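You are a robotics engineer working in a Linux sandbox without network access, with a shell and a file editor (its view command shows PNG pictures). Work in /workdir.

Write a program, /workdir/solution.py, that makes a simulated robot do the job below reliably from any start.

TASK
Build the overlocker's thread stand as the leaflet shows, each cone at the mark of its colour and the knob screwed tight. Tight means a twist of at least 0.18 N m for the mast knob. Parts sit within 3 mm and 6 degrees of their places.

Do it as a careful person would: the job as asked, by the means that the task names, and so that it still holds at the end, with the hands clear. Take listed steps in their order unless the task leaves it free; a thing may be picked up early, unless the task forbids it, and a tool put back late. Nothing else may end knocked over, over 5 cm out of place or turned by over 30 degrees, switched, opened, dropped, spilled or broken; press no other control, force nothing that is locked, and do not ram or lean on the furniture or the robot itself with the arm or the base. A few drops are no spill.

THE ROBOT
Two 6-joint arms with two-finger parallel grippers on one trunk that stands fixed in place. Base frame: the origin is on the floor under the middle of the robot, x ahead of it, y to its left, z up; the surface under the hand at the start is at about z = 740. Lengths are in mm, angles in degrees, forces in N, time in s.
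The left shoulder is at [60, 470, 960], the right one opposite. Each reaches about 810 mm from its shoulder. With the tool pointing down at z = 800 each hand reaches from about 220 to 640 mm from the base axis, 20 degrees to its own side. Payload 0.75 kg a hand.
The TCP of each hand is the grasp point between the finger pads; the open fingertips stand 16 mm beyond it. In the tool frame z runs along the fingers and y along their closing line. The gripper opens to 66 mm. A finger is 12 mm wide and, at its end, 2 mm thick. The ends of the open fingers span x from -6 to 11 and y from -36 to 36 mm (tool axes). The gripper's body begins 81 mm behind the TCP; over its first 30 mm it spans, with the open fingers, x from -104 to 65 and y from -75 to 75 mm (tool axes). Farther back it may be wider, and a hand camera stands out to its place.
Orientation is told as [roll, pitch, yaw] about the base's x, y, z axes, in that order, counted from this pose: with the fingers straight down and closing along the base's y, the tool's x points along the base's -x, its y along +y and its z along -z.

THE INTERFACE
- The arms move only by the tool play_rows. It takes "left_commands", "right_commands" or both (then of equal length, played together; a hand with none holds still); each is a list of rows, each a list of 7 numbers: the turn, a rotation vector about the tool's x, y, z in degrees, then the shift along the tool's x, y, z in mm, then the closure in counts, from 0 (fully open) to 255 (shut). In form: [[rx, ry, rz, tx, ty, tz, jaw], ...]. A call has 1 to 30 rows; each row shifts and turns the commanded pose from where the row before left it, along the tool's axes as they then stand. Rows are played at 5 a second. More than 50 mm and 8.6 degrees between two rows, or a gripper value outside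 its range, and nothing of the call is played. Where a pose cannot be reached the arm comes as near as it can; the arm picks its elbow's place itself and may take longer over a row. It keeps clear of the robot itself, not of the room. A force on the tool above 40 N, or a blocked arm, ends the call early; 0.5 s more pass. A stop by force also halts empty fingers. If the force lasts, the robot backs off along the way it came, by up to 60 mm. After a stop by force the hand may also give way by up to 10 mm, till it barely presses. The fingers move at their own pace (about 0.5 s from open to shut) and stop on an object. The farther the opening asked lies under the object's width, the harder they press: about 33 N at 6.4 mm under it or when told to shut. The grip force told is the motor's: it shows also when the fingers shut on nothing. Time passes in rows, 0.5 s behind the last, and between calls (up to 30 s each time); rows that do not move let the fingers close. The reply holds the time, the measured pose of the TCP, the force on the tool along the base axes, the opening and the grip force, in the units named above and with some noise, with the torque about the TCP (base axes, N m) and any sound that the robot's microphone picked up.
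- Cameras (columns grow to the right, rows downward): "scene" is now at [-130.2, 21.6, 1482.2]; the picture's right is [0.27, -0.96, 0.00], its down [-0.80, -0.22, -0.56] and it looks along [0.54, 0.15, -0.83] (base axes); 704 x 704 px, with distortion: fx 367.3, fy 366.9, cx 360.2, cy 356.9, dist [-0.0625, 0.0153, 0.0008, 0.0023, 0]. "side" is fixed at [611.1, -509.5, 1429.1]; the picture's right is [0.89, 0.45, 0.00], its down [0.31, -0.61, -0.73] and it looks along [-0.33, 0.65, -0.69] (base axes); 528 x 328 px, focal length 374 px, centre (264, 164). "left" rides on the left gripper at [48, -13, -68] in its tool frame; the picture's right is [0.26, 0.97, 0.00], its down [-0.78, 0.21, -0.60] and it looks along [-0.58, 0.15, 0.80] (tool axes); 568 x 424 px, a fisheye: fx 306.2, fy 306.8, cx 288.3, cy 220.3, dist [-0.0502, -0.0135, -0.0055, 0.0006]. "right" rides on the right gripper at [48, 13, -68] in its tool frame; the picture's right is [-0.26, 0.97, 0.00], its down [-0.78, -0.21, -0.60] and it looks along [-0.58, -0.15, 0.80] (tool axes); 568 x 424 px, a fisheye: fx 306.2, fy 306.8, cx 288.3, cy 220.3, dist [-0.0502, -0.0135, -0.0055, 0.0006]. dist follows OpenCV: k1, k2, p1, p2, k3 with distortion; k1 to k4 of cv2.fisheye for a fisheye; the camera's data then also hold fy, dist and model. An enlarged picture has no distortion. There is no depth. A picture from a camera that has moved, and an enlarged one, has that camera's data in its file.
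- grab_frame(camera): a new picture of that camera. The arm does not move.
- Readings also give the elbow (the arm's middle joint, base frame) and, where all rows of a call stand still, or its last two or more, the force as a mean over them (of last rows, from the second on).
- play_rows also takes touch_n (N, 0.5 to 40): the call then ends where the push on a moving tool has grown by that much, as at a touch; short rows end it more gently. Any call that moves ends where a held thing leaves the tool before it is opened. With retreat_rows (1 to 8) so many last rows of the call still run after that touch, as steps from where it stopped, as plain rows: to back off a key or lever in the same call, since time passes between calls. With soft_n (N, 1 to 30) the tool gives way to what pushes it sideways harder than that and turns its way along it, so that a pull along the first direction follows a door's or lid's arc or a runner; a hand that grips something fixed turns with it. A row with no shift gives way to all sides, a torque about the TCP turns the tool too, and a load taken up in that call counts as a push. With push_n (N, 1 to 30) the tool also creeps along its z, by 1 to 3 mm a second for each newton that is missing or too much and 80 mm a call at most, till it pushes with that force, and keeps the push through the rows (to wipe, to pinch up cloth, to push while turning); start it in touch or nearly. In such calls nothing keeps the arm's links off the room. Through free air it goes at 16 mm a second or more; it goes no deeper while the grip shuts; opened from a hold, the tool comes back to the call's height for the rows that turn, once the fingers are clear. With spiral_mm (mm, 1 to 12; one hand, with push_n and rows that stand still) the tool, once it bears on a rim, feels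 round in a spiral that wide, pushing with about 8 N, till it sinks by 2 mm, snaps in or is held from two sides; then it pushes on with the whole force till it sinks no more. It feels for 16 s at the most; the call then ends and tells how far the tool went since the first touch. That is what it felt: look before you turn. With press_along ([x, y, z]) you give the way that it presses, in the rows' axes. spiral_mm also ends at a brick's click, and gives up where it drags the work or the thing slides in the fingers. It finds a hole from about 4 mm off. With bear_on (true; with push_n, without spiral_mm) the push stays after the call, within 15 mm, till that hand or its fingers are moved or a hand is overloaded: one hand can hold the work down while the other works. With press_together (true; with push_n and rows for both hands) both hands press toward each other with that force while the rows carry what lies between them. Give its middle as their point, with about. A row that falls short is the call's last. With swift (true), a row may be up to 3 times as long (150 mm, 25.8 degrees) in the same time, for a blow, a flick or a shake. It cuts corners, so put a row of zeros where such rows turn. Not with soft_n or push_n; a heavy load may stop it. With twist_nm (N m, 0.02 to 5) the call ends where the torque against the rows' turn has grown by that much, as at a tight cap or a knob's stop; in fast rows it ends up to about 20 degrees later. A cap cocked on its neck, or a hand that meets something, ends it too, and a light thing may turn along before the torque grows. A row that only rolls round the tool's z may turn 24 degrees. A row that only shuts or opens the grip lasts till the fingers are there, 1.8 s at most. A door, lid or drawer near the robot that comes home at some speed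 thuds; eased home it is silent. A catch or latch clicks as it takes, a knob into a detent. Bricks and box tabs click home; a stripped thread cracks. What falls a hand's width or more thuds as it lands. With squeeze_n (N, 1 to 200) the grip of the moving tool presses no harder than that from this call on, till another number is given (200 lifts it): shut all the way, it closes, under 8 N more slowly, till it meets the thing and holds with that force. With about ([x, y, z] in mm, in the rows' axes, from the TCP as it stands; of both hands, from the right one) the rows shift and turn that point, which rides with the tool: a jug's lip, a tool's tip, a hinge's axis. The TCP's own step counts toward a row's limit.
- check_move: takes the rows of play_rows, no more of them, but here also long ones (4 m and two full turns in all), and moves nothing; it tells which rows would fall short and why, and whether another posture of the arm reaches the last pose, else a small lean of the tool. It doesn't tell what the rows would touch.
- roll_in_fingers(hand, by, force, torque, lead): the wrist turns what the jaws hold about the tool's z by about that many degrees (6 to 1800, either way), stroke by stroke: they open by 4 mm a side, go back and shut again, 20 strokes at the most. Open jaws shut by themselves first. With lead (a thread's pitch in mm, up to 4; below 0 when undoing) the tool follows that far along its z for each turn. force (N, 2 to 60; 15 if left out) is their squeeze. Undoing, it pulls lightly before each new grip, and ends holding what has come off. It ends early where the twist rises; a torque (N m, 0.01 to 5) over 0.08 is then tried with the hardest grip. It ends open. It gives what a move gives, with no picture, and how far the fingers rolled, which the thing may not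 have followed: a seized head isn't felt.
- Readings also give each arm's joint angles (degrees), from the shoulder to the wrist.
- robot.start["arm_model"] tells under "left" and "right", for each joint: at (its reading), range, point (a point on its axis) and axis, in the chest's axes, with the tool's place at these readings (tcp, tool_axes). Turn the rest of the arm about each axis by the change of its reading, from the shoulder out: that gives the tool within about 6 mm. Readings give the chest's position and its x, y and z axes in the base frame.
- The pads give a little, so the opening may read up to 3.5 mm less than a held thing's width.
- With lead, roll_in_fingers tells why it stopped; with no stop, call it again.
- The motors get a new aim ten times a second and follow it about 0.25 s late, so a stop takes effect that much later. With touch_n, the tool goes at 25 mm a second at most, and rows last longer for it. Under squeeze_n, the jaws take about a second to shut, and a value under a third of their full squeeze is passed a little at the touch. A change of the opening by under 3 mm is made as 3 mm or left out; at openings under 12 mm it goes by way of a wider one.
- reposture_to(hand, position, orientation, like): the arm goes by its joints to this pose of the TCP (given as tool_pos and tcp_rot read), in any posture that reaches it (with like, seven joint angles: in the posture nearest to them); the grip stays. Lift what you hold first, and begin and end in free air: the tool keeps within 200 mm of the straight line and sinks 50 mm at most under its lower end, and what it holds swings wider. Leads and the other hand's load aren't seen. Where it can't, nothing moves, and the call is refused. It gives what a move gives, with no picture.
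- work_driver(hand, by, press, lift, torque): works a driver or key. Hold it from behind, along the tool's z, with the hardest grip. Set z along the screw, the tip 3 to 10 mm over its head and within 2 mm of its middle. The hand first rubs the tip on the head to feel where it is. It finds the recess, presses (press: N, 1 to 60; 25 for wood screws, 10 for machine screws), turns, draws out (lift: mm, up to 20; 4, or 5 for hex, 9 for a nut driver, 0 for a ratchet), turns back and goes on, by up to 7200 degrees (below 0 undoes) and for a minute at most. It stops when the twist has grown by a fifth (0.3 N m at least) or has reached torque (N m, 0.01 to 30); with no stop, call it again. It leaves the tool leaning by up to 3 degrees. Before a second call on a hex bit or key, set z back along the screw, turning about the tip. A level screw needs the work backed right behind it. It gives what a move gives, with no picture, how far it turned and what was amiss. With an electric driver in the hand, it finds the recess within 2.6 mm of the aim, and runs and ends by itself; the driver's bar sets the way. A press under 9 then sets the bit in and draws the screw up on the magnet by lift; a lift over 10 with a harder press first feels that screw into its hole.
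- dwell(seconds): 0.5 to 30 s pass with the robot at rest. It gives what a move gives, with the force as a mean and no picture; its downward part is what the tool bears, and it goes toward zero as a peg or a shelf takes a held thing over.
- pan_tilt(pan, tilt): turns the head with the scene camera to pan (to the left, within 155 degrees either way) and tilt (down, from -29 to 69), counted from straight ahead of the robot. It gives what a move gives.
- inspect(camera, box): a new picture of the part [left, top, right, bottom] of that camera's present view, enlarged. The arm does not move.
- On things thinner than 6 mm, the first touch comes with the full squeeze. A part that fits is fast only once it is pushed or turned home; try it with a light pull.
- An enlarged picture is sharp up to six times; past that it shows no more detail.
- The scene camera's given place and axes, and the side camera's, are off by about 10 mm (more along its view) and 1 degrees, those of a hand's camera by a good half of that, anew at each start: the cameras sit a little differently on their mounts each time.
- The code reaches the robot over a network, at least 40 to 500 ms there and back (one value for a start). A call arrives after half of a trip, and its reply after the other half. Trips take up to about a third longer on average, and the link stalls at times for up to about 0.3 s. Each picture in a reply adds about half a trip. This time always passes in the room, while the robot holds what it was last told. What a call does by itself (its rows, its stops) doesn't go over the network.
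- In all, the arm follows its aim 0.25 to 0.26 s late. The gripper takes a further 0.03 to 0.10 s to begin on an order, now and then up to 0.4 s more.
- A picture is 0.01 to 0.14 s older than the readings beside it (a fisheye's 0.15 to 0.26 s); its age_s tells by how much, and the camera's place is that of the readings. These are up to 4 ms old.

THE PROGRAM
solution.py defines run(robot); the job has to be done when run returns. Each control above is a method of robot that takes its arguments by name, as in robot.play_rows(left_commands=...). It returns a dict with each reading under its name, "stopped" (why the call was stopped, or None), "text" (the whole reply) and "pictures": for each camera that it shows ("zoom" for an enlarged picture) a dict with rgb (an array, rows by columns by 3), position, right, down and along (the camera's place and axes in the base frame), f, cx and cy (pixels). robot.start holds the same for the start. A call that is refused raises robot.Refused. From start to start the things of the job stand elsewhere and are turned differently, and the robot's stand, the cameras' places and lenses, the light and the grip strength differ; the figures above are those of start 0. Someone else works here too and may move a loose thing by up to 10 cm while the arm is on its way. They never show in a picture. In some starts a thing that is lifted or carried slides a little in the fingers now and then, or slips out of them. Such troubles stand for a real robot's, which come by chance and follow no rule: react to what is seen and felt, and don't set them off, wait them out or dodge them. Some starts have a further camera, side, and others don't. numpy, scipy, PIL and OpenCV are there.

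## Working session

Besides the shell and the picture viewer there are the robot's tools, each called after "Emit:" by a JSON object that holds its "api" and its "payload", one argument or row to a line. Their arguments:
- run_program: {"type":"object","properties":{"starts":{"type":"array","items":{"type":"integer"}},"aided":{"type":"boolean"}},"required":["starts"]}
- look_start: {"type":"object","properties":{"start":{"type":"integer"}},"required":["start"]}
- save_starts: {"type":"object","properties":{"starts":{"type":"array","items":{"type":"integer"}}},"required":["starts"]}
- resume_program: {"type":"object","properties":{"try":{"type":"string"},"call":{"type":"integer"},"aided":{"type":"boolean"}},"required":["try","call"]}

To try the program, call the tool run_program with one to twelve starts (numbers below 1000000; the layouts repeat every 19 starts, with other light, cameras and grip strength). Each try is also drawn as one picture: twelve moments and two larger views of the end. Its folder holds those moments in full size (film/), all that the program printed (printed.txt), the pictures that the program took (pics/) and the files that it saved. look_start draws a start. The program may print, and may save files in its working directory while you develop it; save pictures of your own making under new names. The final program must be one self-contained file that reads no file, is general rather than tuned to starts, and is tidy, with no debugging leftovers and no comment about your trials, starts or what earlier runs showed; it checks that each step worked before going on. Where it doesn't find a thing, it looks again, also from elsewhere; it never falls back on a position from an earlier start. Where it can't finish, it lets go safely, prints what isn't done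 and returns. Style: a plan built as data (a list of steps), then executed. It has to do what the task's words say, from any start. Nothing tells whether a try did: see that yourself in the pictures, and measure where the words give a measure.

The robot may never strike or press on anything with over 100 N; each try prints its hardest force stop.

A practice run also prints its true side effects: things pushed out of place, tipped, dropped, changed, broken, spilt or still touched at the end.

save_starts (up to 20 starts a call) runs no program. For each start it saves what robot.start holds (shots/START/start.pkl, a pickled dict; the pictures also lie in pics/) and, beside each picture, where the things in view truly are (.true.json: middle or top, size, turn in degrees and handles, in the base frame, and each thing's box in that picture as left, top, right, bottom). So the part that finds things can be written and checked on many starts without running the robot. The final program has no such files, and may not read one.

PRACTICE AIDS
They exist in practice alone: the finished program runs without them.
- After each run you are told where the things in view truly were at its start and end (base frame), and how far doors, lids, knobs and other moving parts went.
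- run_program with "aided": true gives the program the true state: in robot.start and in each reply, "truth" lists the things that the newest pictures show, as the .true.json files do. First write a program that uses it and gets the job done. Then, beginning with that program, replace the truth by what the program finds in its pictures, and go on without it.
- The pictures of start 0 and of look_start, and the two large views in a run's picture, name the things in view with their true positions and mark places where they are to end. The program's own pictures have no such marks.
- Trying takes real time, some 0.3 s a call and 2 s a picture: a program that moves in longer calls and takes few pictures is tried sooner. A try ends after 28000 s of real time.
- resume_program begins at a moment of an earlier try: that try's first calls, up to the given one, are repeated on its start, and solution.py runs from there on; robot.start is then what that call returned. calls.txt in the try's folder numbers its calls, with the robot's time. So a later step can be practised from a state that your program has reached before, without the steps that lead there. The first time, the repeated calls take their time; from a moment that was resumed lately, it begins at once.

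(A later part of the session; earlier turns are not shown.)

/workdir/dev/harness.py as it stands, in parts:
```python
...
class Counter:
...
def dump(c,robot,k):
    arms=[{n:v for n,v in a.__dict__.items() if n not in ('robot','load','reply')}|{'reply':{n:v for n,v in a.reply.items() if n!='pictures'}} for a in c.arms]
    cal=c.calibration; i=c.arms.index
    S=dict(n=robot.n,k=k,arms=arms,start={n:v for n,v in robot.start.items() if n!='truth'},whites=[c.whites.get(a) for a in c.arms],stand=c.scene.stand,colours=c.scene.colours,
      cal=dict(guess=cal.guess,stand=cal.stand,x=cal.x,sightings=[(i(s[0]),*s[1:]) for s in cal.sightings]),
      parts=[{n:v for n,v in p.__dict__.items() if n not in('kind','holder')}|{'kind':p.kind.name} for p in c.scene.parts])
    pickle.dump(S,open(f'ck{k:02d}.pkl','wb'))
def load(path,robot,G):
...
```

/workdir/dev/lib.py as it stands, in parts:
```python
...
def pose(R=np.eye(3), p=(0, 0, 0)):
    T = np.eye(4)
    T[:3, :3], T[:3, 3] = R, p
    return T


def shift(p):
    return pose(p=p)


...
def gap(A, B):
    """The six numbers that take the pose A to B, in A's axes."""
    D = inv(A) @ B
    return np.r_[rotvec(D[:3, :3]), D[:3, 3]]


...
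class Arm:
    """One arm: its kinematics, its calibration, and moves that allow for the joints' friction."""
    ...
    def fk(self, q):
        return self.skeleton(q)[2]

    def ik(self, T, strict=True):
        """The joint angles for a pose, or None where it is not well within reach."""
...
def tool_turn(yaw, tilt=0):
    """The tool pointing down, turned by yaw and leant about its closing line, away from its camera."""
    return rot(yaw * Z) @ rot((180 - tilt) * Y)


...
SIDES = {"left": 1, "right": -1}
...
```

```bash
cd /workdir; cat src/j_job.py; cat dev/harness.py dev/devlog.py dev/rep.py dev/dv.py dev/mstat.py
```

```text
# ---------------------------------------------------------------- the job

STROKE, PLAY = 160.0, 7.0
SNUG, TIGHT = 0.2, 0.3
CLEAR_OF_KNOB = 48.0
STOCK = [*CONES.values(), KNOBS, *[PADS] * 4, BARS, *[INSERTS] * 4, MASTS]


@dataclass
class Step:
    """A part goes down by depth to its place, y along the stand and z over its base.

    It has found its way in once it is test deep, and is to end within slack of its place.
    """

    kind: Kind
    y: float
    z: float
    depth: float
    test: float = 8.0
    slack: float = 3.0


BAR_STEP = Step(BARS, 0, 190, 23, 17, 8)


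def plan_for(colours):
    """The leaflet's steps, for the colours of the marks at the spindles."""
    return ([Step(PADS, y, 0, SPINDLE_TOP) for y in SPINDLES]
            + [Step(INSERTS, y, PAD.height, SPINDLE_TOP - PAD.height) for y in SPINDLES]
            + [Step(CONES[colour], y, PAD.height, SPINDLE_TOP - PAD.height) for y, colour in zip(SPINDLES, colours)]
            + [Step(MASTS, 0, 0, SOCKET_TOP), BAR_STEP, Step(KNOBS, 0, 202, 11, 5.5)])


class Fitter(Handler):
    """Carries out the steps of the plan."""

    def __init__(self, cell):
        super().__init__(cell)
        self.bar = next(part for part in self.scene.parts if part.kind is BARS)
        self.lean = np.zeros(3)

    def place(self, step):
        return self.scene.stand @ shift((0, step.y, step.z))

    def off_place(self, part, step):
        """Where a part is, seen from the step's place."""
        return (inv(self.place(step)) @ (part.holder.T @ part.held if part.holder else part.T))[:3, 3]

    def on_stud(self, part, step):
        x, y, z = self.off_place(part, step)
        return part.kind is KNOBS and np.hypot(x, y) < 9 and abs(z) < step.depth + 5

    def advance(self, step):
        """Takes the step's part one leg on; True once it is in its place."""
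        self.cell.survey()
        loose = [part for part in self.scene.parts if part.kind is step.kind and not part.placed]
        if self.on_stud(loose[0], step):
            return self.tighten(loose[0], step)
        part, arm, grip, via = self.choose(loose, step)
        if not self.pick(arm, part, grip):
            return False
        self.lift(arm, step)
        if via is not None:
            self.set_down(arm, via)
            return False
        self.mate(arm, lambda: self.place(step) @ shift(self.lean), step.depth, step.test)
        if step.kind is KNOBS:
            arm.roll(STROKE, 15, twist_nm=SNUG)
            self.release(arm)
            return False
        self.seat(arm, self.lined_up(arm, self.place(step)))
        self.release(arm)
        return self.confirm(part, step, arm)

    def choose(self, loose, step):
        """One of the loose parts, and the arm, the grip and the stopover for its next leg."""
        for part in sorted(loose, key=lambda part: (size(self.off_place(part, step)[:2]) > 35,
                                                    size(part.middle - self.arms[0].shoulder))):
            leg = self.plan(part, self.place(step), step.depth + 14)
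            if leg:
                return part, *leg
        for part in loose:
            part.sure = 1
        raise Setback("no way to carry it")

    def lift(self, arm, step):
        """Lifts the load off the table, or out of its place."""
        foot = self.off_place(arm.load, step)
        rise = step.depth + 14 - foot[2] if size(foot[:2]) < 20 else min(35, OVERHEAD - arm.T[2, 3])
        if rise > 0:
            self.carry(arm, shift(rise * Z) @ arm.T, 12, free=False)

    def measure(self, arm):
        """Also measures, for the knob, how far the mast's top leans in the play of its socket."""
        view = super().measure(arm)
        if arm.load.kind is KNOBS:
            seen = self.sight(arm, self.bar, self.place(BAR_STEP), view)
            self.lean = gap(self.place(BAR_STEP), seen.T)[3:] * (1, 1, 0) * seen.good(0.7)
        return view

    def tighten(self, knob, step):
        """Turns the knob down its thread, stroke by stroke, until it is down and stands up to a firm twist."""
        arm = min(self.arms, key=lambda arm: size(knob.middle - arm.shoulder))
        over = arm.ik(shift(28 * Z) @ self.place(step) @ KNOBS.grips[0], strict=False)
        self.cell.move(arm, np.r_[over[:5], arm.joints[5]], CLEAR_OF_KNOB)
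        arm.rest()
        resisted, restarts = False, 0
        for _ in range(18):
            self.locate_knob(arm, knob, step)
            if resisted and self.off_place(knob, step)[2] > 4 and restarts < 2:
                restarts += 1
                self.regrip(arm, knob, step, STROKE, 15)
                arm.roll(-STROKE, 15)
            else:
                self.regrip(arm, knob, step, -STROKE, 200 if resisted else 15)
                if resisted and "torque" in (arm.roll(70 - STROKE, 2, twist_nm=TIGHT) or ""):
                    return self.square_up(arm, step)
            resisted = arm.roll(STROKE, 15, twist_nm=SNUG)
            arm.rest(CLEAR_OF_KNOB, 3)
            self.let_go(arm)
        raise Setback("it does not come tight")

    def locate_knob(self, arm, knob, step):
        seen = self.sight(arm, knob, self.place(step) @ shift(np.clip(self.off_place(knob, step)[2], 0, 6) * Z))
        if not seen.good(0.55, 12):
            knob.sure = 0
            raise Setback("it is not on its stud")
        knob.T = self.place(step) @ shift(np.clip(gap(self.place(step), seen.T)[3:], (-6, -6, 0), (6, 6, 7)))

    def regrip(self, arm, knob, step, turn, squeeze):
        """Turns the open fingers to the start of a stroke, and shuts them on the knob again."""
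        arm.roll(turn, 23.5)
        upright = swing(arm.T[:3, 2], -Z) @ arm.T[:3, :3]
        arm.settle(pose(upright, at(knob.T, KNOBS.grips[0][:3, 3])), 1.5, 3, slack=2)
        self.take(arm, knob, squeeze)
        self.right_mast(arm, step, 1.8)

    def right_mast(self, arm, step, tolerance):
        """Sets the mast upright by the knob."""
        goal = self.place(step) @ shift(min(self.off_place(arm.load, step)[2], 6) * Z)
        arm.settle(self.lined_up(arm, goal), tolerance, 2, arm.load.held[:3, 3], slack=4, learn=False)

    def square_up(self, arm, step):
        """Turns the mast and the bar back from the end of their play, lets go, and checks how they stand."""
        knob = arm.load
        arm.roll(arm.q[5] * arm.sense - PLAY, 2)
        self.right_mast(arm, step, 0.9)
        self.release(arm)
        arm.rest()
        bar = self.sight(arm, self.bar, self.place(BAR_STEP))
        askew = bar.good() and abs(gap(self.place(BAR_STEP), bar.T)[2]) > 5
        return not askew and self.confirm(knob, step, arm)

    def sight(self, arm, part, T, view=None):
        """Fits a part that should sit on the stand at T, or on a leaning mast near it, to a picture."""
        if view is None:
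            view = self.cell.picture(arm)
            self.cell.sight_stand(arm, view)
        self.cell.mask(arm, view, part)
        starts = [T @ pose(rot(turn * Z)) for turn in (range(-10, 7, 2) if part.kind is BARS else (0,))]
        if part.kind in (BARS, KNOBS):
            shifts = grid(span(7, 1), span(7, 1), (0,))
            T = max((best_shift(view, part.shape.outline, start, shifts, 2.5) for start in starts), key=merit).T
        seen = fit([view], part.shape.outline, T, (2, 2, 3, 2, 2, 3), 10, noise=0.7)
        return seen if looks_like(view, self.cell.whites[arm], part.kind, seen.T) else Fit(T)

    def confirm(self, part, step, arm=None):
        """Looks, if need be from several sides, whether the part sits in its place."""
        tried = []
        for _ in range(3):
            arm = arm or self.cell.look_at(at(self.place(step), part.shape.middle), 240, tried)
            if arm:
                arm.rest()
                seen = self.sight(arm, part, self.place(step))
                off = gap(self.place(step), seen.T)
                part.sure = 2 * seen.good(0.6)
                part.placed = part.sure > 0 and size(off[3:5]) < step.slack and abs(off[5]) < 3 and size(off[:2]) < 5
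                if part.sure:
                    part.T = self.place(step) if part.placed else seen.T
                if part.placed:
                    break
            arm = None
        return part.placed

    def recover(self, step):
        """Frees the hands after a setback; True if the step's part has come to sit in its place."""
        for arm in self.arms:
            arm.rest()
            if not self.holds(arm):
                self.back_off(arm)
            elif self.on_stud(arm.load, step):
                self.release(arm)
            else:
                self.lift(arm, step)
                self.put_away(arm)
        lost = [part for part in self.scene.known() if part.kind is step.kind and not part.sure]
        return step.kind is not KNOBS and any(size(self.off_place(part, step)[:2]) < 20 and self.confirm(part, step)
                                              for part in lost)

    def perform(self, step):
        """Works at a step until its part is seen in its place."""
        action = self.advance
        for _ in range(20):
            try:
                if action(step):
                    return
                action = self.advance
            except Setback as setback:
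                print(f"{step.kind.name}: {setback}")
                action = self.recover
        raise Setback(f"the {step.kind.name} could not be fitted")

    def clear_hands(self):
        """Lets go of whatever is still held, on the nearest ground, and takes both hands away."""
        for arm in self.arms:
            with suppress(Setback):
                if self.holds(arm):
                    self.put_away(arm)
            with suppress(Setback):
                if self.holds(arm):
                    self.lower_until_touch(arm)
                    self.release(arm)
            with suppress(Setback):
                self.back_off(arm)
                self.cell.park(arm)


def run(robot):
    cell = Cell(robot)
    try:
        cell.prepare(STOCK)
    except Setback as setback:
        print(f"Nothing is built: {setback}.")
        return
    fitter, plan = Fitter(cell), plan_for(cell.scene.colours)
    try:
        while plan:
            fitter.perform(plan[0])
            plan.pop(0)
        print("The thread stand is built and its knob is tight.")
    except Setback as setback:
        print(f"Stopped: {setback}. Not fitted: {', '.join(step.kind.name for step in plan)}.")
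    fitter.clear_hands()
"""Development run: the job with logging and checkpoints. /workdir/dev/opts.py sets RESUME, STOP, HOOK."""
import pickle, os, types, traceback, numpy as np, devlog
class Counter:
    def __init__(s,robot,n): s.robot,s.n,s.start,s.Refused=robot,n,robot.start,robot.Refused; s.truth=None; s.log=open('texts.txt','w'); s.tl=open('truth.txt','w'); s.last={}
    def __getattr__(s,name):
        f=getattr(s.robot,name)
        def g(**k):
            s.n+=1; r=f(**k)
            if 'truth' in r and r['truth']:
                s.truth=r['truth']; now={(t['name'],tuple(t['centre']),t.get('tilt',0)) for t in s.truth}
                new=[t for t in now if t not in s.last]; s.last.update({t:1 for t in new})
                if new: s.tl.write(f"#{s.n} t={r.get('time')} "+' '.join(f"{n.split()[-2][:3]}.{n.split()[-1]}{[int(x) for x in c]}/{t}" for n,c,t in sorted(new))+'\n'); s.tl.flush()
            if 'text' in r and name!='grab_frame': s.log.write(f"#{s.n} {name} {[(a,b) for a,b in k.items() if 'commands' not in a]} {r['text'][:0]}{[l for l in r['text'].split(chr(10)) if not l.startswith(('left_','right_','chest','head'))]}\n"); s.log.flush()
            return r
        return g
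def dump(c,robot,k):
    arms=[{n:v for n,v in a.__dict__.items() if n not in ('robot','load','reply')}|{'reply':{n:v for n,v in a.reply.items() if n!='pictures'}} for a in c.arms]
    cal=c.calibration; i=c.arms.index
    S=dict(n=robot.n,k=k,arms=arms,start={n:v for n,v in robot.start.items() if n!='truth'},whites=[c.whites.get(a) for a in c.arms],stand=c.scene.stand,colours=c.scene.colours,
      cal=dict(guess=cal.guess,stand=cal.stand,x=cal.x,sightings=[(i(s[0]),*s[1:]) for s in cal.sightings]),
      parts=[{n:v for n,v in p.__dict__.items() if n not in('kind','holder')}|{'kind':p.kind.name} for p in c.scene.parts])
    pickle.dump(S,open(f'ck{k:02d}.pkl','wb'))
def load(path,robot,G):
    S=pickle.load(open(path,'rb')); robot.start=S['start']; robot.n=S['n']; c=G['Cell'](robot)
    for a,d,w in zip(c.arms,S['arms'],S['whites']): a.__dict__.update(d); c.whites[a]=w
    c.scene=G['Scene'](S['stand'],S['colours']); cal=c.calibration=G['Calibration'](c.arms,S['stand'])
    cal.__dict__.update(S['cal']); cal.sightings=[(c.arms[s[0]],*s[1:]) for s in cal.sightings]
    K={k.name:k for k in G['STOCK']}
    for d in S['parts']:
        p=G['Part'](K[d['kind']]); p.__dict__.update({n:v for n,v in d.items() if n!='kind'}); c.scene.parts.append(p)
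    return c,S['k']
def run(robot,G):
    O=dict(RESUME=None,STOP=99,SKIP=(),HOOK=None); exec(open('/workdir/dev/opts.py').read(),O)
    robot=Counter(robot,0); k0=0
    if O['RESUME']: c,k0=load('/workdir/runs/'+O['RESUME'],robot,G)
    else: c=G['Cell'](robot)
    D=devlog.attach(c,G); G['print']=lambda *a:D.note('PRINT',*a)
    try:
        if not O['RESUME']: c.prepare(G['STOCK'])
        h=G['Fitter'](c); plan=G['plan_for'](c.scene.colours)
        try:
            for k,step in enumerate(plan):
                if k<k0 or k in O['SKIP']: continue
                dump(c,robot,k); D.note('STEP',k,'call',robot.n)
                if k>=O['STOP']: break
                h.perform(step)
            else: dump(c,robot,15); D.note('STEP',15,'call',robot.n)
        except G['Setback'] as e: D.note('GAVE UP',e); print(e)
        if O['HOOK']: O['HOOK'](c,h,D,G,robot,plan)
        else: h.clear_hands()
    except G['Setback'] as e: D.note('GAVE UP',e); print(e)
    except Exception: D.note(traceback.format_exc()); print(traceback.format_exc()[-600:])
    finally: D.close()
"""Development logging: wraps the program's functions and writes notes and overlays."""
import numpy as np, pickle, time, cv2, os, functools
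np.set_printoptions(linewidth=200,suppress=True,precision=1)
class Log:
    def __init__(s,c,G): s.c,s.G=c,G; s.f=open('notes.txt','w'); s.n=0; s.pics=[]; s.t=0; s.calls=0; os.makedirs('ov',exist_ok=True)
    def note(s,*a):
        s.t=max(a_.reply['time'] for a_ in s.c.arms)
        s.f.write(f'{s.t:.0f} '+' '.join(f'{x:.2f}' if isinstance(x,(float,np.floating)) else str(x) for x in a)+'\n'); s.f.flush()
    def close(s):
        s.note('cpu',time.process_time()); s.f.close()
def attach(c,G):
    D=Log(c,G); at,inv,gap=G['at'],G['inv'],G['gap']
    def overlay(view,shape,T,name):
        im=np.clip(view.rgb*min(2,150/np.median(view.rgb)),0,255).astype(np.uint8).copy()
        P=at(T,shape(at(inv(T),view.eye))[:,:3])
        for u,o in zip(view.project(P),view.shows(P)):
            if np.abs(u).max()<3000: cv2.circle(im,tuple(map(int,u.round())),1,(255,0,255) if o else (0,255,255),-1)
        cv2.imwrite(f'ov/{D.n:03d}_{name}.jpg',im[:,:,::-1])
    D.overlay=overlay
    def wrap(cls,name,after=None,before=None):
        if not hasattr(cls,name): return
        f=getattr(cls,name)
        @functools.wraps(f)
        def g(*a,**k):
            b=before(*a,**k) if before else None
            try: r=f(*a,**k)
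            except G['Setback'] as e:
                if not getattr(e,'told',0): D.note('!!',name,e); e.told=1
                raise
            if after: after(r,b,*a,**k)
            return r
        setattr(cls,name,g)
    D.wrap=wrap
    Cell,Arm,Handler=G['Cell'],G['Arm'],G['Handler']
    def pic(r,b,c,arm,*a,**k):
        D.n+=1; D.view=r; D.arm=arm
    wrap(Cell,'picture',pic)
    # keep the raw pictures and the state that goes with them
    V=G['View']; vi=V.__init__
    def vinit(s,picture,*a,**k): vi(s,picture,*a,**k); s.raw=picture
    V.__init__=vinit
    def keep(tag,arm):
        sc=c.scene
        pickle.dump(dict(tag=tag,raw=D.view.raw,side=arm.side,q=arm.q,width=arm.width,offsets=arm.offsets,mount=arm.mount,white=c.whites.get(arm),stand=sc.stand,colours=sc.colours,
          parts=[(p.kind.name,p.T,p.sure,p.placed,p.holder is not None,p.held) for p in sc.parts]),open(f'ov/{D.n:03d}.pkl','wb'))
    pickle.dump({k:v for k,v in c.robot.start.items() if k!='truth'},open('ov/start.pkl','wb'))
    of=G['fit']
    def fit(views,shape,T,*a,**k):
        r=of(views,shape,T,*a,**k); D.fits.append((r,shape,T)); del D.fits[:-30]; return r
    D.fits=[]; G['fit']=fit
    def obs(r,b,c,arm,target=None):
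        keep('observe',arm)
        ch=[f"{p.kind.name}:{'found' if p.sure else 'LOST'}{at(inv(c.scene.stand),p.middle).round()}/{G['angle'](p.T[:3,2],G['Z']):.0f}" for p,(s,T) in zip(c.scene.parts,b) if bool(p.sure)!=bool(s) or (T is not None and np.abs(T-p.T)[:3,3].max()>6)]
        D.note('observe',D.n,arm.side,*ch,*(['target',gap(b[c.scene.parts.index(target)][1],target.T)] if target else []))
        if target: c.mask(arm,r,target); overlay(r,target.shape.outline,target.T,'target')
    wrap(Cell,'observe',obs,lambda c,*a,**k:[(p.sure,p.T) for p in c.scene.parts])
    def meas(r,b,h,arm,*a,**k):
        p=arm.load; keep('measure',arm); fs=D.fits[:-1]; st=D.fits[-1]
        D.note('measure',D.n,p.kind.name,'w',arm.width,'moved',np.r_[G['rotvec'](p.held[:3,:3]@b[:3,:3].T),p.held[:3,3]-b[:3,3]],'scores',[f'{f[0].score:.2f}/{f[0].count}' for f in fs],'stand',f'{st[0].score:.2f}/{st[0].count}',gap(st[2],st[0].T)[3:],'at',(inv(c.scene.stand)@arm.T@p.held)[:3,3])
        c.mask(arm,D.view,p); overlay(D.view,p.kind.outline_in_hand(p.held,arm.width),arm.T@p.held,'held')
    def bmeas(h,arm,*a,**k): D.fits.clear(); return arm.load.held
    wrap(Handler,'measure',meas,bmeas)
    def slide(r,b,arm,goal,step=30,*a,**k):
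        if step!=25: D.note('    slide',step,'by',round(float(np.linalg.norm(goal[:3,3]-b[:3,3]))),'err',arm.T[:3,3]-goal[:3,3],'q',(10*(arm.joints-arm.ik(goal,False))).round().astype(int),'F',arm.force.round().astype(int))
    wrap(Arm,'slide',slide,lambda arm,*a,**k:arm.T)
    def sight(r,b,h,arm,part,T,*a):
        keep('sight',arm); D.note('sight',D.n,part.kind.name,f'{r.score:.2f}/{r.count}',gap(T,r.T)); overlay(D.view,part.shape.outline,r.T,'placed')
    wrap(G['Fitter'],'sight',sight)
    wrap(G['Fitter'],'confirm',lambda r,b,h,part,*a:D.note('confirm',r,part.kind.name))
    wrap(Arm,'roll',lambda r,b,arm,to,step,**k:D.note('    roll',to,step,'q5',arm.q[5],'Tz',arm.reply[arm.side+'_ft_torque'][2]) if step<20 else None)
    wrap(G['Fitter'],'choose',lambda r,b,h,loose,step:D.note('PLAN',step.kind.name,step.y,r[1].side,'from',at(inv(c.scene.stand),r[0].middle).round(),'tilt',round(G['angle'](r[2][:3,2],-G['Z'])),None if r[3] is None else (inv(c.scene.stand)@r[3])[:3,2:].T.round(1).ravel()))
    wrap(Handler,'pick',lambda r,b,h,arm,part,*a:D.note('picked',r,part.kind.name,'w',arm.width,'grip',arm.grip))
    def play(r,b,arm,*a,**k):
        if r: D.note('STOP',arm.side,r)
        if 'short' in arm.reply['text'] or 'sound' in arm.reply['text'].lower() or 'heard' in arm.reply['text']: D.note('TEXT',[l for l in arm.reply['text'].split('\n') if 'short' in l or 'sound' in l.lower() or 'heard' in l])
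    wrap(Arm,'play',play)
    for n in ('hover','mate','set_down','carry'): wrap(Handler,n)
    return D
"""short report of runs: python3 rep.py 016"""
import sys,glob,re
from collections import Counter
for d in sorted(glob.glob(f'/workdir/runs/*_start*')):
    if d.split('/')[-1][:3] not in sys.argv[1:] and d.split('/')[-1] not in sys.argv[1:]: continue
    L=open(d+'/notes.txt').read().split('\n'); step=-1; seen={}
    ts=[int(l.split()[0]) for l in L if ' STEP ' in l]; print('==',d.split('/')[-1],*[b-a for a,b in zip(ts,ts[1:])],[l for l in L if ' cpu ' in l])
    for l in L:
        if ' STEP ' in l: step=l.split()[2]
        if re.search(r'PRINT|LOST|GAVE|Traceback|Error|TEXT|confirm False|picked False|STOP (?!.*torque grew)',l):
            t,m=l.split(' ',1) if l[0].isdigit() else ('',l)
            if 'LOST' in m: m=' '.join(re.findall(r'\w+:LOST',m))
            if 'STOP' in m: m='STOP '+m.split(': ',1)[-1][:28]
            if 'TEXT' in m: m='BODY' if "robot's body" in m else m[:70]
            if 'picked' in m: m=m.split(' w ')[0]
            if 'was stopped' in m and 'way' not in m: continue
            seen.setdefault((step,m.replace('PRINT ','')[:80]),[]).append(t)
    print('   '+' | '.join(f"s{s} t{t[0]}{'x%d'%len(t) if len(t)>1 else ''} {m}" for (s,m),t in seen.items()))
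from lib import *
import pickle,types,json,glob
from mont import mont
from PIL import Image
np.set_printoptions(linewidth=200,suppress=True,precision=2)
def loadpic(p):
    d=json.load(open(p+'.json')); d['rgb']=np.array(Image.open(p+'.png').convert('RGB')); return d
def draw(v,items,z=2,crop=None,gain=1.0):
    im=cv2.resize(np.clip(v.rgb*gain,0,255).astype(np.uint8),None,fx=z,fy=z,interpolation=cv2.INTER_CUBIC); U=[]
    for shape,T in items:
        P=at(T,shape(at(inv(T),v.eye))[:,:3]); ok=v.shows(P)
        for u,o in zip(v.project(P),ok):
            u=((u+.5)*z-.5).round().astype(int)
            if np.abs(u).max()<3000: cv2.circle(im,tuple(map(int,u)),1,(255,0,255) if o else (0,255,255),-1); U.append(u)
    if crop and U:
        U=np.array(U); lo=np.clip(U.min(0)-crop,0,None); hi=U.max(0)+crop; im=im[lo[1]:hi[1],lo[0]:hi[0]]
    return im
def truth(st):
    T={}
    for f in glob.glob(f'/workdir/shots/{st%19}/pics/*.true.json'):
        for t in json.load(open(f))['things']: T[(t['name'],tuple(t['centre']))]=t
    return list(T.values())
def true_stand(st):
    b=[t for t in truth(st) if 'bar' in t['name']][0]['centre']; return np.array([b[0]+177,b[1],761.])

def kinds():
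    return {k.name:k for k in [*CONES.values(),KNOBS,PADS,INSERTS,BARS,MASTS]}
def state(run,n):
    """cell, arm, view from a saved state"""
    d=f'/workdir/runs/{run}/ov/'; S=pickle.load(open(d+f'{n:03d}.pkl','rb'))
    c=Cell(types.SimpleNamespace(start=pickle.load(open(d+'start.pkl','rb'))))
    c.scene=Scene(S['stand'],S.get('colours',list(HUES))); a=c.arms[S['side']=='right']
    a.q,a.width,a.offsets,a.mount=S['q'],S['width'],S['offsets'],S['mount']; c.whites[a]=S['white']
    for name,T,sure,placed,holder,held in S['parts']:
        p=Part(kinds()[name],T,sure,placed,a if holder else None,held); c.scene.parts.append(p)
        if holder: a.load=p
    v=View(S['raw'],a.correction); c.picture=lambda *x,**k:v
    return c,a,v
"""errors of in-hand measurements against the truth log"""
from dv import *
import re,sys
def truthlog(run):
    out=[]
    for l in open(f'/workdir/runs/{run}/truth.txt'):
        t=float(l.split()[1][2:])
        for m in re.finditer(r'(\w+\.\w+)\[(-?\d+), (-?\d+), (-?\d+)\]/(\d+)',l): out.append((t,m[1],np.array(m.groups()[1:4],float),int(m[5])))
    return out
def cases(runs,kind):
    for run in runs:
        TL=truthlog(run); st=true_stand(int(run.split('start')[1])); st[2]=763; first=True
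        for l in open(f'/workdir/runs/{run}/notes.txt'):
            if 'picked' in l: first=True
            m=re.match(r'(\d+) measure (\d+) (.*?) w ',l)
            if m and kind in m[3]:
                c,a,v=state(run,int(m[2])); p=a.load; T=a.T@p.held; mid=at(T,p.shape.middle)-c.scene.stand[:3,3]+st
                cand=[x for x in TL if x[1].endswith(kind) and x[0]<=int(m[1])+0.5 and size(x[2]-mid)<9]
                if cand and cand[-1][0]>int(m[1])-2: yield run,int(m[2]),first,c,a,v,cand[-1][2]-st+c.scene.stand[:3,3],cand[-1][3]
                first=False
if __name__=='__main__':
    runs=[d.split('/')[-1] for d in sorted(glob.glob('/workdir/runs/016*'))]
    for kind in sys.argv[1:]:
        R=[]
        for run,n,first,c,a,v,true,tilt in cases(runs,kind):
            p=a.load; mid=at(a.T@p.held,p.shape.middle); d=unit(mid-v.eye); side=unit(np.cross(d,Z)); up=np.cross(side,d); e=mid-true
            R.append((first,e@d,e@side,e@up,size(e[:2]),angle(d,-Z),a.width))
        R=np.array(R)
        for f in (1,0): print(kind,'first' if f else 'later',(R[:,0]==f).sum(),'depth,side,up,lateral,angle,w: mean',R[R[:,0]==f,1:].mean(0),'sd',R[R[:,0]==f,1:].std(0))
        if kind=='pad': print(R[np.argsort(R[:,-1])][:,[0,1,4,5,6]].T.round(1))
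```

```bash
cd /workdir; grep -h "robot's body" runs/016_start126/texts.txt | head -8 | cut -c1-420; echo; grep -n "STEP 14" -A60 runs/016_start126/notes.txt | cut -c1-200 | head -70
```

```text
#544 play_rows [] ['time: 877.0', "left hand out of reach, approached as far as the arm can: row 2 (row 2: the arm would meet the robot's body; short by 8.0 mm and 0.0 degrees)", "left joints allow a turn about the tool's z of: [0.0, 0.0]"]
#545 play_rows [] ['time: 877.9', "left hand out of reach, approached as far as the arm can: row 1 (row 1: the arm would meet the robot's body; short by 9.0 mm and 1.0 degrees)", "left joints allow a turn about the tool's z of: [0.0, 0.0]"]
#546 play_rows [] ['time: 878.8', "left hand out of reach, approached as far as the arm can: row 1 (row 1: the arm would meet the robot's body; short by 5.0 mm and 1.0 degrees)", "left joints allow a turn about the tool's z of: [0.0, 0.0]"]
#547 play_rows [] ['time: 880.9', "left hand out of reach, approached as far as the arm can: row 7 (row 7: the arm would meet the robot's body; short by 5.0 mm and 0.0 degrees)", "left joints allow a turn about the tool's z of: [0.0, 0.0]"]
#548 play_rows [] ['time: 882.0', "left hand out of reach, approached as far as the arm can: row 2 (row 2: the arm would meet the robot's body; short by 18.0 mm and 1.0 degrees)", "left joints allow a turn about the tool's z of: [0.0, 0.0]"]
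#549 play_rows [] ['time: 882.9', "left hand out of reach, approached as far as the arm can: row 1 (row 1: the arm would meet the robot's body; short by 24.0 mm and 3.0 degrees)", "left joints allow a turn about the tool's z of: [0.0, 0.0]"]
#550 play_rows [] ['time: 883.7', "left hand out of reach, approached as far as the arm can: row 1 (row 1: the arm would meet the robot's body; short by 17.0 mm and 1.0 degrees)", "left joints allow a turn about the tool's z of: [0.0, 0.0]"]
#551 play_rows [] ['time: 885.1', "left hand out of reach, approached as far as the arm can: row 1 (row 1: the arm would meet the robot's body; short by 7.0 mm and 1.0 degrees)", "left joints allow a turn about the tool's z of: [0.0, 0.0]"]

364:843 STEP 14 call 529
365-843 PLAN knob 0 left from [-168.  255.   -4.] tilt 0 None
366-854 observe 91 left knob:found[-166.  245.   -4.]/4 target [10.1  5.5  0.1  1.6 -8.3 -1.1]
367-854 picked False knob w 65.90 grip 0.00
368-854 PLAN knob 0 left from [-166.  245.   -4.] tilt 0 None
369-862 observe 92 left knob:found[-200.  165.   -4.]/0 target [ -0.8  -3.6   0.  -33.  -80.   -1.2]
370-862 picked False knob w 65.90 grip 0.00
371-866 observe 93 left
372-866 PLAN knob 0 left from [-199.  166.   -5.] tilt 0 None
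373-874 observe 94 left target [-0.2  0.4  0.2 -0.3 -0.1 -0.7]
374-877 TEXT ["left hand out of reach, approached as far as the arm can: row 2 (row 2: the arm would meet the robot's body; short by 8.0 mm and 0.0 degrees)"]
375-877     slide 20 by 55 err [-3.6 -1.2 25.3] q [  3 -78  -4  11  80  -6] F [2 0 7]
376-878 TEXT ["left hand out of reach, approached as far as the arm can: row 1 (row 1: the arm would meet the robot's body; short by 9.0 mm and 1.0 degrees)"]
377-878     slide 30 by 30 err [-3.8 -1.  28.9] q [  4 -90  -4   9  93  -4] F [1 1 8]
378-879 TEXT ["left hand out of reach, approached as far as the arm can: row 1 (row 1: the arm would meet the robot's body; short by 5.0 mm and 1.0 degrees)"]
379-879     slide 30 by 29 err [-3.9 -0.9 28.8] q [  4 -90  -4   9  92  -4] F [2 1 7]
380-881 TEXT ["left hand out of reach, approached as far as the arm can: row 7 (row 7: the arm would meet the robot's body; short by 5.0 mm and 0.0 degrees)"]
381-881     slide 5 by 39 err [-6.6 -0.4 36.4] q [   4 -112   -6   15  127   -8] F [4 0 4]
382-882 TEXT ["left hand out of reach, approached as far as the arm can: row 2 (row 2: the arm would meet the robot's body; short by 18.0 mm and 1.0 degrees)"]
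383-882     slide 30 by 37 err [-16.9   5.9  44.9] q [   4 -140   -4   15  179   -8] F [  9  -4 -11]
384-883 TEXT ["left hand out of reach, approached as far as the arm can: row 1 (row 1: the arm would meet the robot's body; short by 24.0 mm and 3.0 degrees)"]
385-883     slide 30 by 48 err [-17.1   6.   44.9] q [   4 -140   -4   15  179   -8] F [  8  -4 -10]
386-883 !! pick the fingers did not get round the knob
387-883 PRINT knob: the fingers did not get round the knob
388-884 TEXT ["left hand out of reach, approached as far as the arm can: row 1 (row 1: the arm would meet the robot's body; short by 17.0 mm and 1.0 degrees)"]
389-885 TEXT ["left hand out of reach, approached as far as the arm can: row 1 (row 1: the arm would meet the robot's body; short by 7.0 mm and 1.0 degrees)"]
390-887     slide 8 by 20 err [ 4.3 -2.   5.2] q [  0 -13  -5  -3   4   2] F [  2  -2 -12]
391-889 PLAN knob 0 left from [-200.  166.   -5.] tilt 0 None
392-893 observe 95 left target [ 0.2  0.1 -0.  -0.2 -0.   0.1]
393-895 TEXT ["left hand out of reach, approached as far as the arm can: row 2 (row 2: the arm would meet the robot's body; short by 6.0 mm and 0.0 degrees)"]
394-895     slide 20 by 55 err [-3.4  2.3 25.2] q [  0 -74  -8   0  91  -1] F [2 1 7]
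395-896 TEXT ["left hand out of reach, approached as far as the arm can: row 1 (row 1: the arm would meet the robot's body; short by 9.0 mm and 1.0 degrees)"]
396-896     slide 30 by 29 err [-3.4  2.3 28.9] q [  0 -86  -8   0 103   0] F [1 1 8]
397-897 TEXT ["left hand out of reach, approached as far as the arm can: row 1 (row 1: the arm would meet the robot's body; short by 7.0 mm and 1.0 degrees)"]
398-897     slide 30 by 29 err [-3.6  2.4 28.7] q [ -1 -85  -8   1 104  -2] F [2 1 9]
399-899 TEXT ["left hand out of reach, approached as far as the arm can: row 6 (row 6: the arm would meet the robot's body; short by 4.0 mm and 0.0 degrees)"]
400-899     slide 5 by 39 err [-9.1  6.9 39.1] q [  -3 -118   -7    1  153   -6] F [0 0 8]
401-900 TEXT ["left hand out of reach, approached as far as the arm can: row 1 (row 1: the arm would meet the robot's body; short by 5.0 mm and 1.0 degrees)"]
402-900     slide 30 by 41 err [-18.9  13.   46.4] q [  -1 -140   -7   -1  201   -1] F [  8  -3 -10]
403-901 TEXT ["left hand out of reach, approached as far as the arm can: row 1 (row 1: the arm would meet the robot's body; short by 25.0 mm and 4.0 degrees)"]
404-901     slide 30 by 52 err [-19.1  13.   46.9] q [   1 -141   -8   -2  204    1] F [ 6 -5 -7]
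405-901 !! pick the fingers did not get round the knob
406-901 PRINT knob: the fingers did not get round the knob
407-902 TEXT ["left hand out of reach, approached as far as the arm can: row 2 (row 2: the arm would meet the robot's body; short by 19.0 mm and 2.0 degrees)"]
408-905     slide 8 by 20 err [ 1.8  1.6 28. ] q [ -5 -22 -43  -3  84  -4] F [ 2 -1 -9]
409-907 PLAN knob 0 left from [-200.  166.   -5.] tilt 0 None
410-911 observe 96 left target [ 0.   0.5  0.2  0.   0.  -0.4]
411-915 TEXT ["left hand out of reach, approached as far as the arm can: row 7 (row 7: the arm would meet the robot's body; short by 8.0 mm and 1.0 degrees)"]
412-915     slide 20 by 128 err [-16.7  10.   38.1] q [   2 -109  -10   -2  167    1] F [0 0 8]
413-916 TEXT ["left hand out of reach, approached as far as the arm can: row 1 (row 1: the arm would meet the robot's body; short by 19.0 mm and 4.0 degrees)"]
414-916     slide 30 by 46 err [-16.7  10.   41.6] q [   2 -120  -10   -2  178    2] F [ 0 -1  8]
415-917 TEXT ["left hand out of reach, approached as far as the arm can: row 1 (row 1: the arm would meet the robot's body; short by 22.0 mm and 4.0 degrees)"]
416-917     slide 30 by 46 err [-16.8  10.3  41.7] q [   1 -120  -11   -1  179    0] F [ 0 -1  7]
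417-918 TEXT ["left hand out of reach, approached as far as the arm can: row 1 (row 1: the arm would meet the robot's body; short by 38.0 mm and 6.0 degrees)"]
418-918     slide 5 by 55 err [-16.7  10.3  51.6] q [   1 -150  -12   -4  211    3] F [0 0 7]
419-918 TEXT ["left hand out of reach, approached as far as the arm can: row 1 (row 1: the arm would meet the robot's body; short by 26.0 mm and 4.0 degrees)"]
420-918     slide 30 by 55 err [-16.9  10.4  51.5] q [   1 -150  -12   -4  211    3] F [ 0 -1  6]
421-919 TEXT ["left hand out of reach, approached as far as the arm can: row 1 (row 1: the arm would meet the robot's body; short by 23.0 mm and 4.0 degrees)"]
422-919     slide 30 by 55 err [-17.   10.5  51.4] q [   1 -150  -12   -4  211    3] F [-1  0  6]
423-919 !! pick the fingers did not get round the knob
424-919 PRINT knob: the fingers did not get round the knob
```

View /workdir/start0/pics/000_side.png

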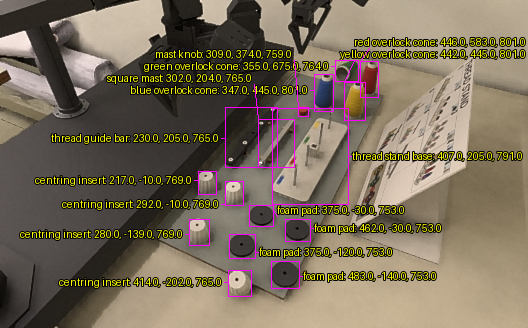

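View /workdir/start0/pics/000_scene.png

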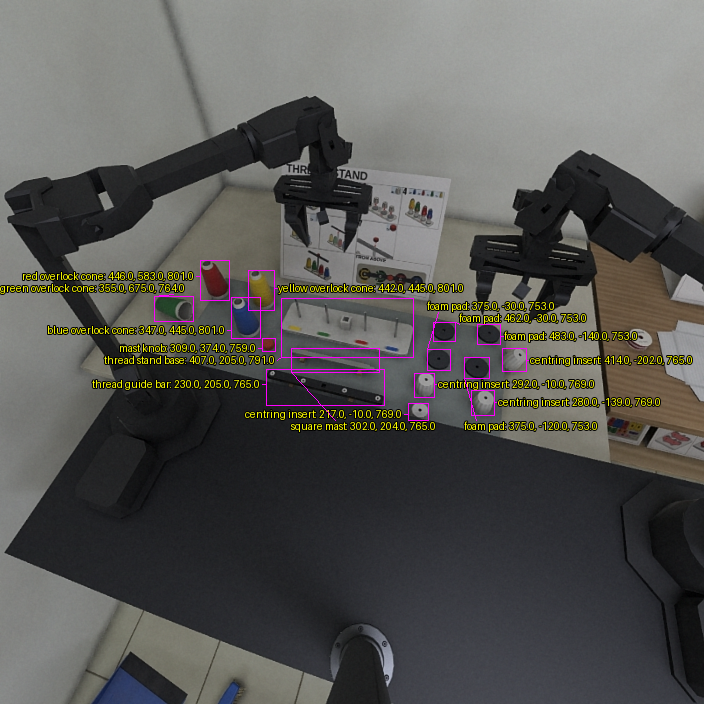

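```bash
cd /workdir/dev; cat build.py devrun.py; cat > explore7.py <<'E'

def run(robot):
    import pickle
    rng=np.random.default_rng(int(abs(robot.start['left_tool_pos'][0])*10))
    arms=[Arm(robot,s) for s in SIDES]; out=[]
    while len(out)<700:
        arm=arms[int(rng.random()<0.25)]; s=SIDES[arm.side]
        near=rng.random()<0.7
        p=np.array([rng.uniform(170,330),s*(rng.uniform(300,680) if near else rng.uniform(-50,350)),750])
        yaw=rng.uniform(0,360); tilt=0 if rng.random()<0.4 else rng.uniform(-70,70)
        T=pose(tool_turn(yaw,tilt),p)
        zs=[200,150]+list(range(120,-1,-6))
        P=[shift(z*Z)@T for z in zs]
        if any(arm.ik(x) is None for x in (P[0],P[-1])): continue
        qs=np.linspace(arm.q,arm.ik(P[0]),6)
        poses=[arm.fk(q) for q in qs]+P[1:]
        rows=[[*map(float,gap(a,b)),0] for a,b in zip(poses,poses[1:])]
        try: r=robot.check_move(**{arm.side+'_commands':rows})
        except robot.Refused as e: out.append((arm.side,p,yaw,tilt,'REFUSED '+str(e))); continue
        if len(out)==0: print([k for k in r])
        out.append((arm.side,p,yaw,tilt,r['text']))
    pickle.dump(out,open('checks.pkl','wb'))
E
python3 build.py explore7.py
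```

```text
import sys,glob,os
src=''.join(open(f).read() for f in sorted(glob.glob('/workdir/src/*.py')))
open('/workdir/dev/lib.py','w').write(src)
extra=''.join('\n\n'+open('/workdir/dev/'+f).read() for f in sys.argv[1:])
open('/workdir/solution.py','w').write(src.rstrip()+'\n'+extra)
import sys; sys.path.insert(0,"/workdir/dev")
def run(robot):
    import harness
    harness.run(robot,globals())
```

Emit:
{"api": "run_program", "payload": {
  "starts": [126,116],
  "aided": true
}}

```text
start 126: the program ran to its end; ended at 136 s after 700 calls; force stops 0; side effects: none; picture: runs/017_start126/film.png
truly, at the start (base frame, mm): foam pad middle [494.0, -59.0, 753.0], turned -75.0 degrees; centring insert middle [295.0, -87.0, 769.0], turned 148.0 degrees; yellow overlock cone middle [496.0, 509.0, 801.0], turned 75.0 degrees; foam pad middle [514.0, -151.0, 751.0], turned -179.0 degrees; centring insert middle [292.0, -172.0, 769.0], turned 165.0 degrees; green overlock cone middle [325.0, 677.0, 763.0], turned 30.0 degrees; foam pad middle [375.0, -30.0, 753.0], turned -90.0 degrees; centring insert middle [275.0, 12.0, 769.0], turned -11.0 degrees; red overlock cone middle [468.0, 686.0, 763.0], turned -170.0 degrees; foam pad middle [375.0, -120.0, 753.0], turned -90.0 degrees; centring insert middle [374.0, -202.0, 765.0], turned 98.0 degrees; blue overlock cone middle [307.0, 456.0, 801.0], turned -92.0 degrees; square mast middle [302.0, 204.0, 765.0], turned 175.0 degrees; thread guide bar middle [230.0, 205.0, 765.0], turned -90.0 degrees; mast knob middle [241.0, 450.0, 759.0], turned 96.0 degrees; thread stand base middle [407.0, 205.0, 791.0], turned -90.0 degrees
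truly, at the end (base frame, mm): foam pad middle [494.0, -59.0, 753.0], turned -75.0 degrees; centring insert middle [295.0, -87.0, 769.0], turned 148.0 degrees; yellow overlock cone middle [496.0, 509.0, 801.0], turned 75.0 degrees; foam pad middle [514.0, -151.0, 751.0], turned -179.0 degrees; centring insert middle [292.0, -172.0, 769.0], turned 165.0 degrees; green overlock cone middle [325.0, 677.0, 763.0], turned 30.0 degrees; foam pad middle [375.0, -30.0, 753.0], turned -90.0 degrees; centring insert middle [275.0, 12.0, 769.0], turned -11.0 degrees; red overlock cone middle [468.0, 686.0, 763.0], turned -170.0 degrees; foam pad middle [375.0, -120.0, 753.0], turned -90.0 degrees; centring insert middle [374.0, -202.0, 765.0], turned 98.0 degrees; blue overlock cone middle [307.0, 456.0, 801.0], turned -92.0 degrees; square mast middle [302.0, 204.0, 765.0], turned 175.0 degrees; thread guide bar middle [230.0, 205.0, 765.0], turned -90.0 degrees; mast knob middle [241.0, 450.0, 759.0], turned 96.0 degrees; thread stand base middle [407.0, 205.0, 791.0], turned -90.0 degrees
['stopped', 'text', 'every row is in reach', 'truth', 'pictures']

start 116: the program ran to its end; ended at 82 s after 700 calls; force stops 0; side effects: none; picture: runs/017_start116/film.png
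truly, at the start (base frame, mm): foam pad middle [462.0, -30.0, 753.0], turned -90.0 degrees; centring insert middle [352.0, -198.0, 766.0], turned -39.0 degrees; yellow overlock cone middle [486.0, 490.0, 801.0], turned 179.0 degrees; foam pad middle [422.0, -104.0, 753.0], turned 13.0 degrees; centring insert middle [332.0, -106.0, 769.0], turned 33.0 degrees; green overlock cone middle [276.0, 676.0, 763.0], turned -12.0 degrees; foam pad middle [375.0, -30.0, 753.0], turned -90.0 degrees; centring insert middle [253.0, 1.0, 769.0], turned -64.0 degrees; red overlock cone middle [393.0, 551.0, 801.0], turned 37.0 degrees; foam pad middle [432.0, -199.0, 750.0], turned 14.0 degrees; centring insert middle [217.0, -95.0, 769.0], turned -90.0 degrees; blue overlock cone middle [287.0, 492.0, 801.0], turned 126.0 degrees; square mast middle [302.0, 204.0, 765.0], turned 177.0 degrees; thread guide bar middle [230.0, 205.0, 765.0], turned -90.0 degrees; mast knob middle [247.0, 425.0, 759.0], turned -90.0 degrees; thread stand base middle [407.0, 205.0, 791.0], turned -90.0 degrees
truly, at the end (base frame, mm): foam pad middle [462.0, -30.0, 753.0], turned -90.0 degrees; centring insert middle [352.0, -198.0, 766.0], turned -39.0 degrees; yellow overlock cone middle [486.0, 490.0, 801.0], turned 179.0 degrees; foam pad middle [422.0, -104.0, 753.0], turned 13.0 degrees; centring insert middle [332.0, -106.0, 769.0], turned 33.0 degrees; green overlock cone middle [276.0, 676.0, 763.0], turned -12.0 degrees; foam pad middle [375.0, -30.0, 753.0], turned -90.0 degrees; centring insert middle [253.0, 1.0, 769.0], turned -64.0 degrees; red overlock cone middle [393.0, 551.0, 801.0], turned 37.0 degrees; foam pad middle [432.0, -199.0, 750.0], turned 14.0 degrees; centring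 insert middle [217.0, -95.0, 769.0], turned -90.0 degrees; blue overlock cone middle [287.0, 492.0, 801.0], turned 126.0 degrees; square mast middle [302.0, 204.0, 765.0], turned 177.0 degrees; thread guide bar middle [230.0, 205.0, 765.0], turned -90.0 degrees; mast knob middle [247.0, 425.0, 759.0], turned -90.0 degrees; thread stand base middle [407.0, 205.0, 791.0], turned -90.0 degrees
['stopped', 'text', 'every row is in reach', 'truth', 'pictures']
```

```bash
cd /workdir; for s in 114 116 126; do echo $s; grep -o "^#[0-9]* t=[0-9.None]*\|mas.knob[^ ]* [^ ]* [^ ]*" runs/016_start$s/truth.txt | grep -B1 knob | grep -v '^--' | paste - - | head -12; done; python3 - <<'E'
import pickle,collections,re
o=pickle.load(open('/workdir/runs/017_start126/checks.pkl','rb'))+pickle.load(open('/workdir/runs/017_start116/checks.pkl','rb'))
print(collections.Counter(re.sub(r'[\d.]+','#',x[4])[:110] for x in o).most_common(8))
print([x for x in o if 'body' in x[4]][0])
E
```

```text
114
#1 t=3.4	mas.knob[309, 374, 759]/0
116
#1 t=3.5	mas.knob[247, 425, 759]/0
#530 t=775.3	mas.knob[248, 424, 759]/0
#531 t=776.7	mas.knob[250, 424, 794]/0
#532 t=782.8	mas.knob[422, 211, 985]/8
#533 t=783.6	mas.knob[434, 219, 976]/11
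#534 t=None	mas.knob[435, 219, 976]/11
#535 t=785.9	mas.knob[421, 212, 976]/8
#536 t=787.6	mas.knob[420, 213, 980]/7
#537 t=788.6	mas.knob[418, 213, 985]/7
#538 t=789.6	mas.knob[417, 214, 988]/7
#539 t=790.6	mas.knob[416, 215, 988]/7
#540 t=792.5	mas.knob[415, 216, 978]/6
126
#1 t=3.5	mas.knob[241, 450, 759]/0
#534 t=861.3	mas.knob[216, 391, 759]/0
#535 t=862.2	mas.knob[207, 371, 759]/0
[('every row is in reach', 930), ('left hand would fall short: row #, #, #, #, #, #, #, #, #, #, #, #, #, #, #, # (row #: the arm would meet the ', 73), ('left hand would fall short: row #, #, #, #, #, #, #, #, #, #, #, #, #, #, #, #, #, #, #, #, #, # (row #: the a', 31), ('left hand would fall short: row #, #, #, #, #, #, #, #, #, #, #, #, #, #, #, #, #, #, #, #, # (row #: the arm ', 22), ('left hand would fall short: row #, #, #, #, #, #, #, #, #, #, #, #, #, #, #, #, # (row #: the arm would meet t', 19), ('right hand would fall short: row #, #, #, #, #, #, #, #, #, #, #, #, #, #, #, # (row #: the arm would meet the', 18), ('left hand would fall short: row #, #, #, #, #, #, #, #, #, #, #, #, #, #, # (row #: the arm would meet the rob', 17), ('right hand would fall short: row #, #, #, #, #, #, #, #, #, #, #, #, #, #, #, #, #, #, #, #, # (row #: the arm', 15)]
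('left', array([176.09097802, 312.29385848, 750.        ]), 165.3418641621733, -45.33040554154303, "left hand would fall short: row 7, 8, 9, 10, 11, 12, 13, 14, 15, 16, 17, 18, 19, 20, 21, 22, 23, 24, 25, 26, 27 (row 7: the arm would meet the robot's body; short by 29.0 mm and 0.0 degrees; no clear posture reaches the last pose from here)")
```

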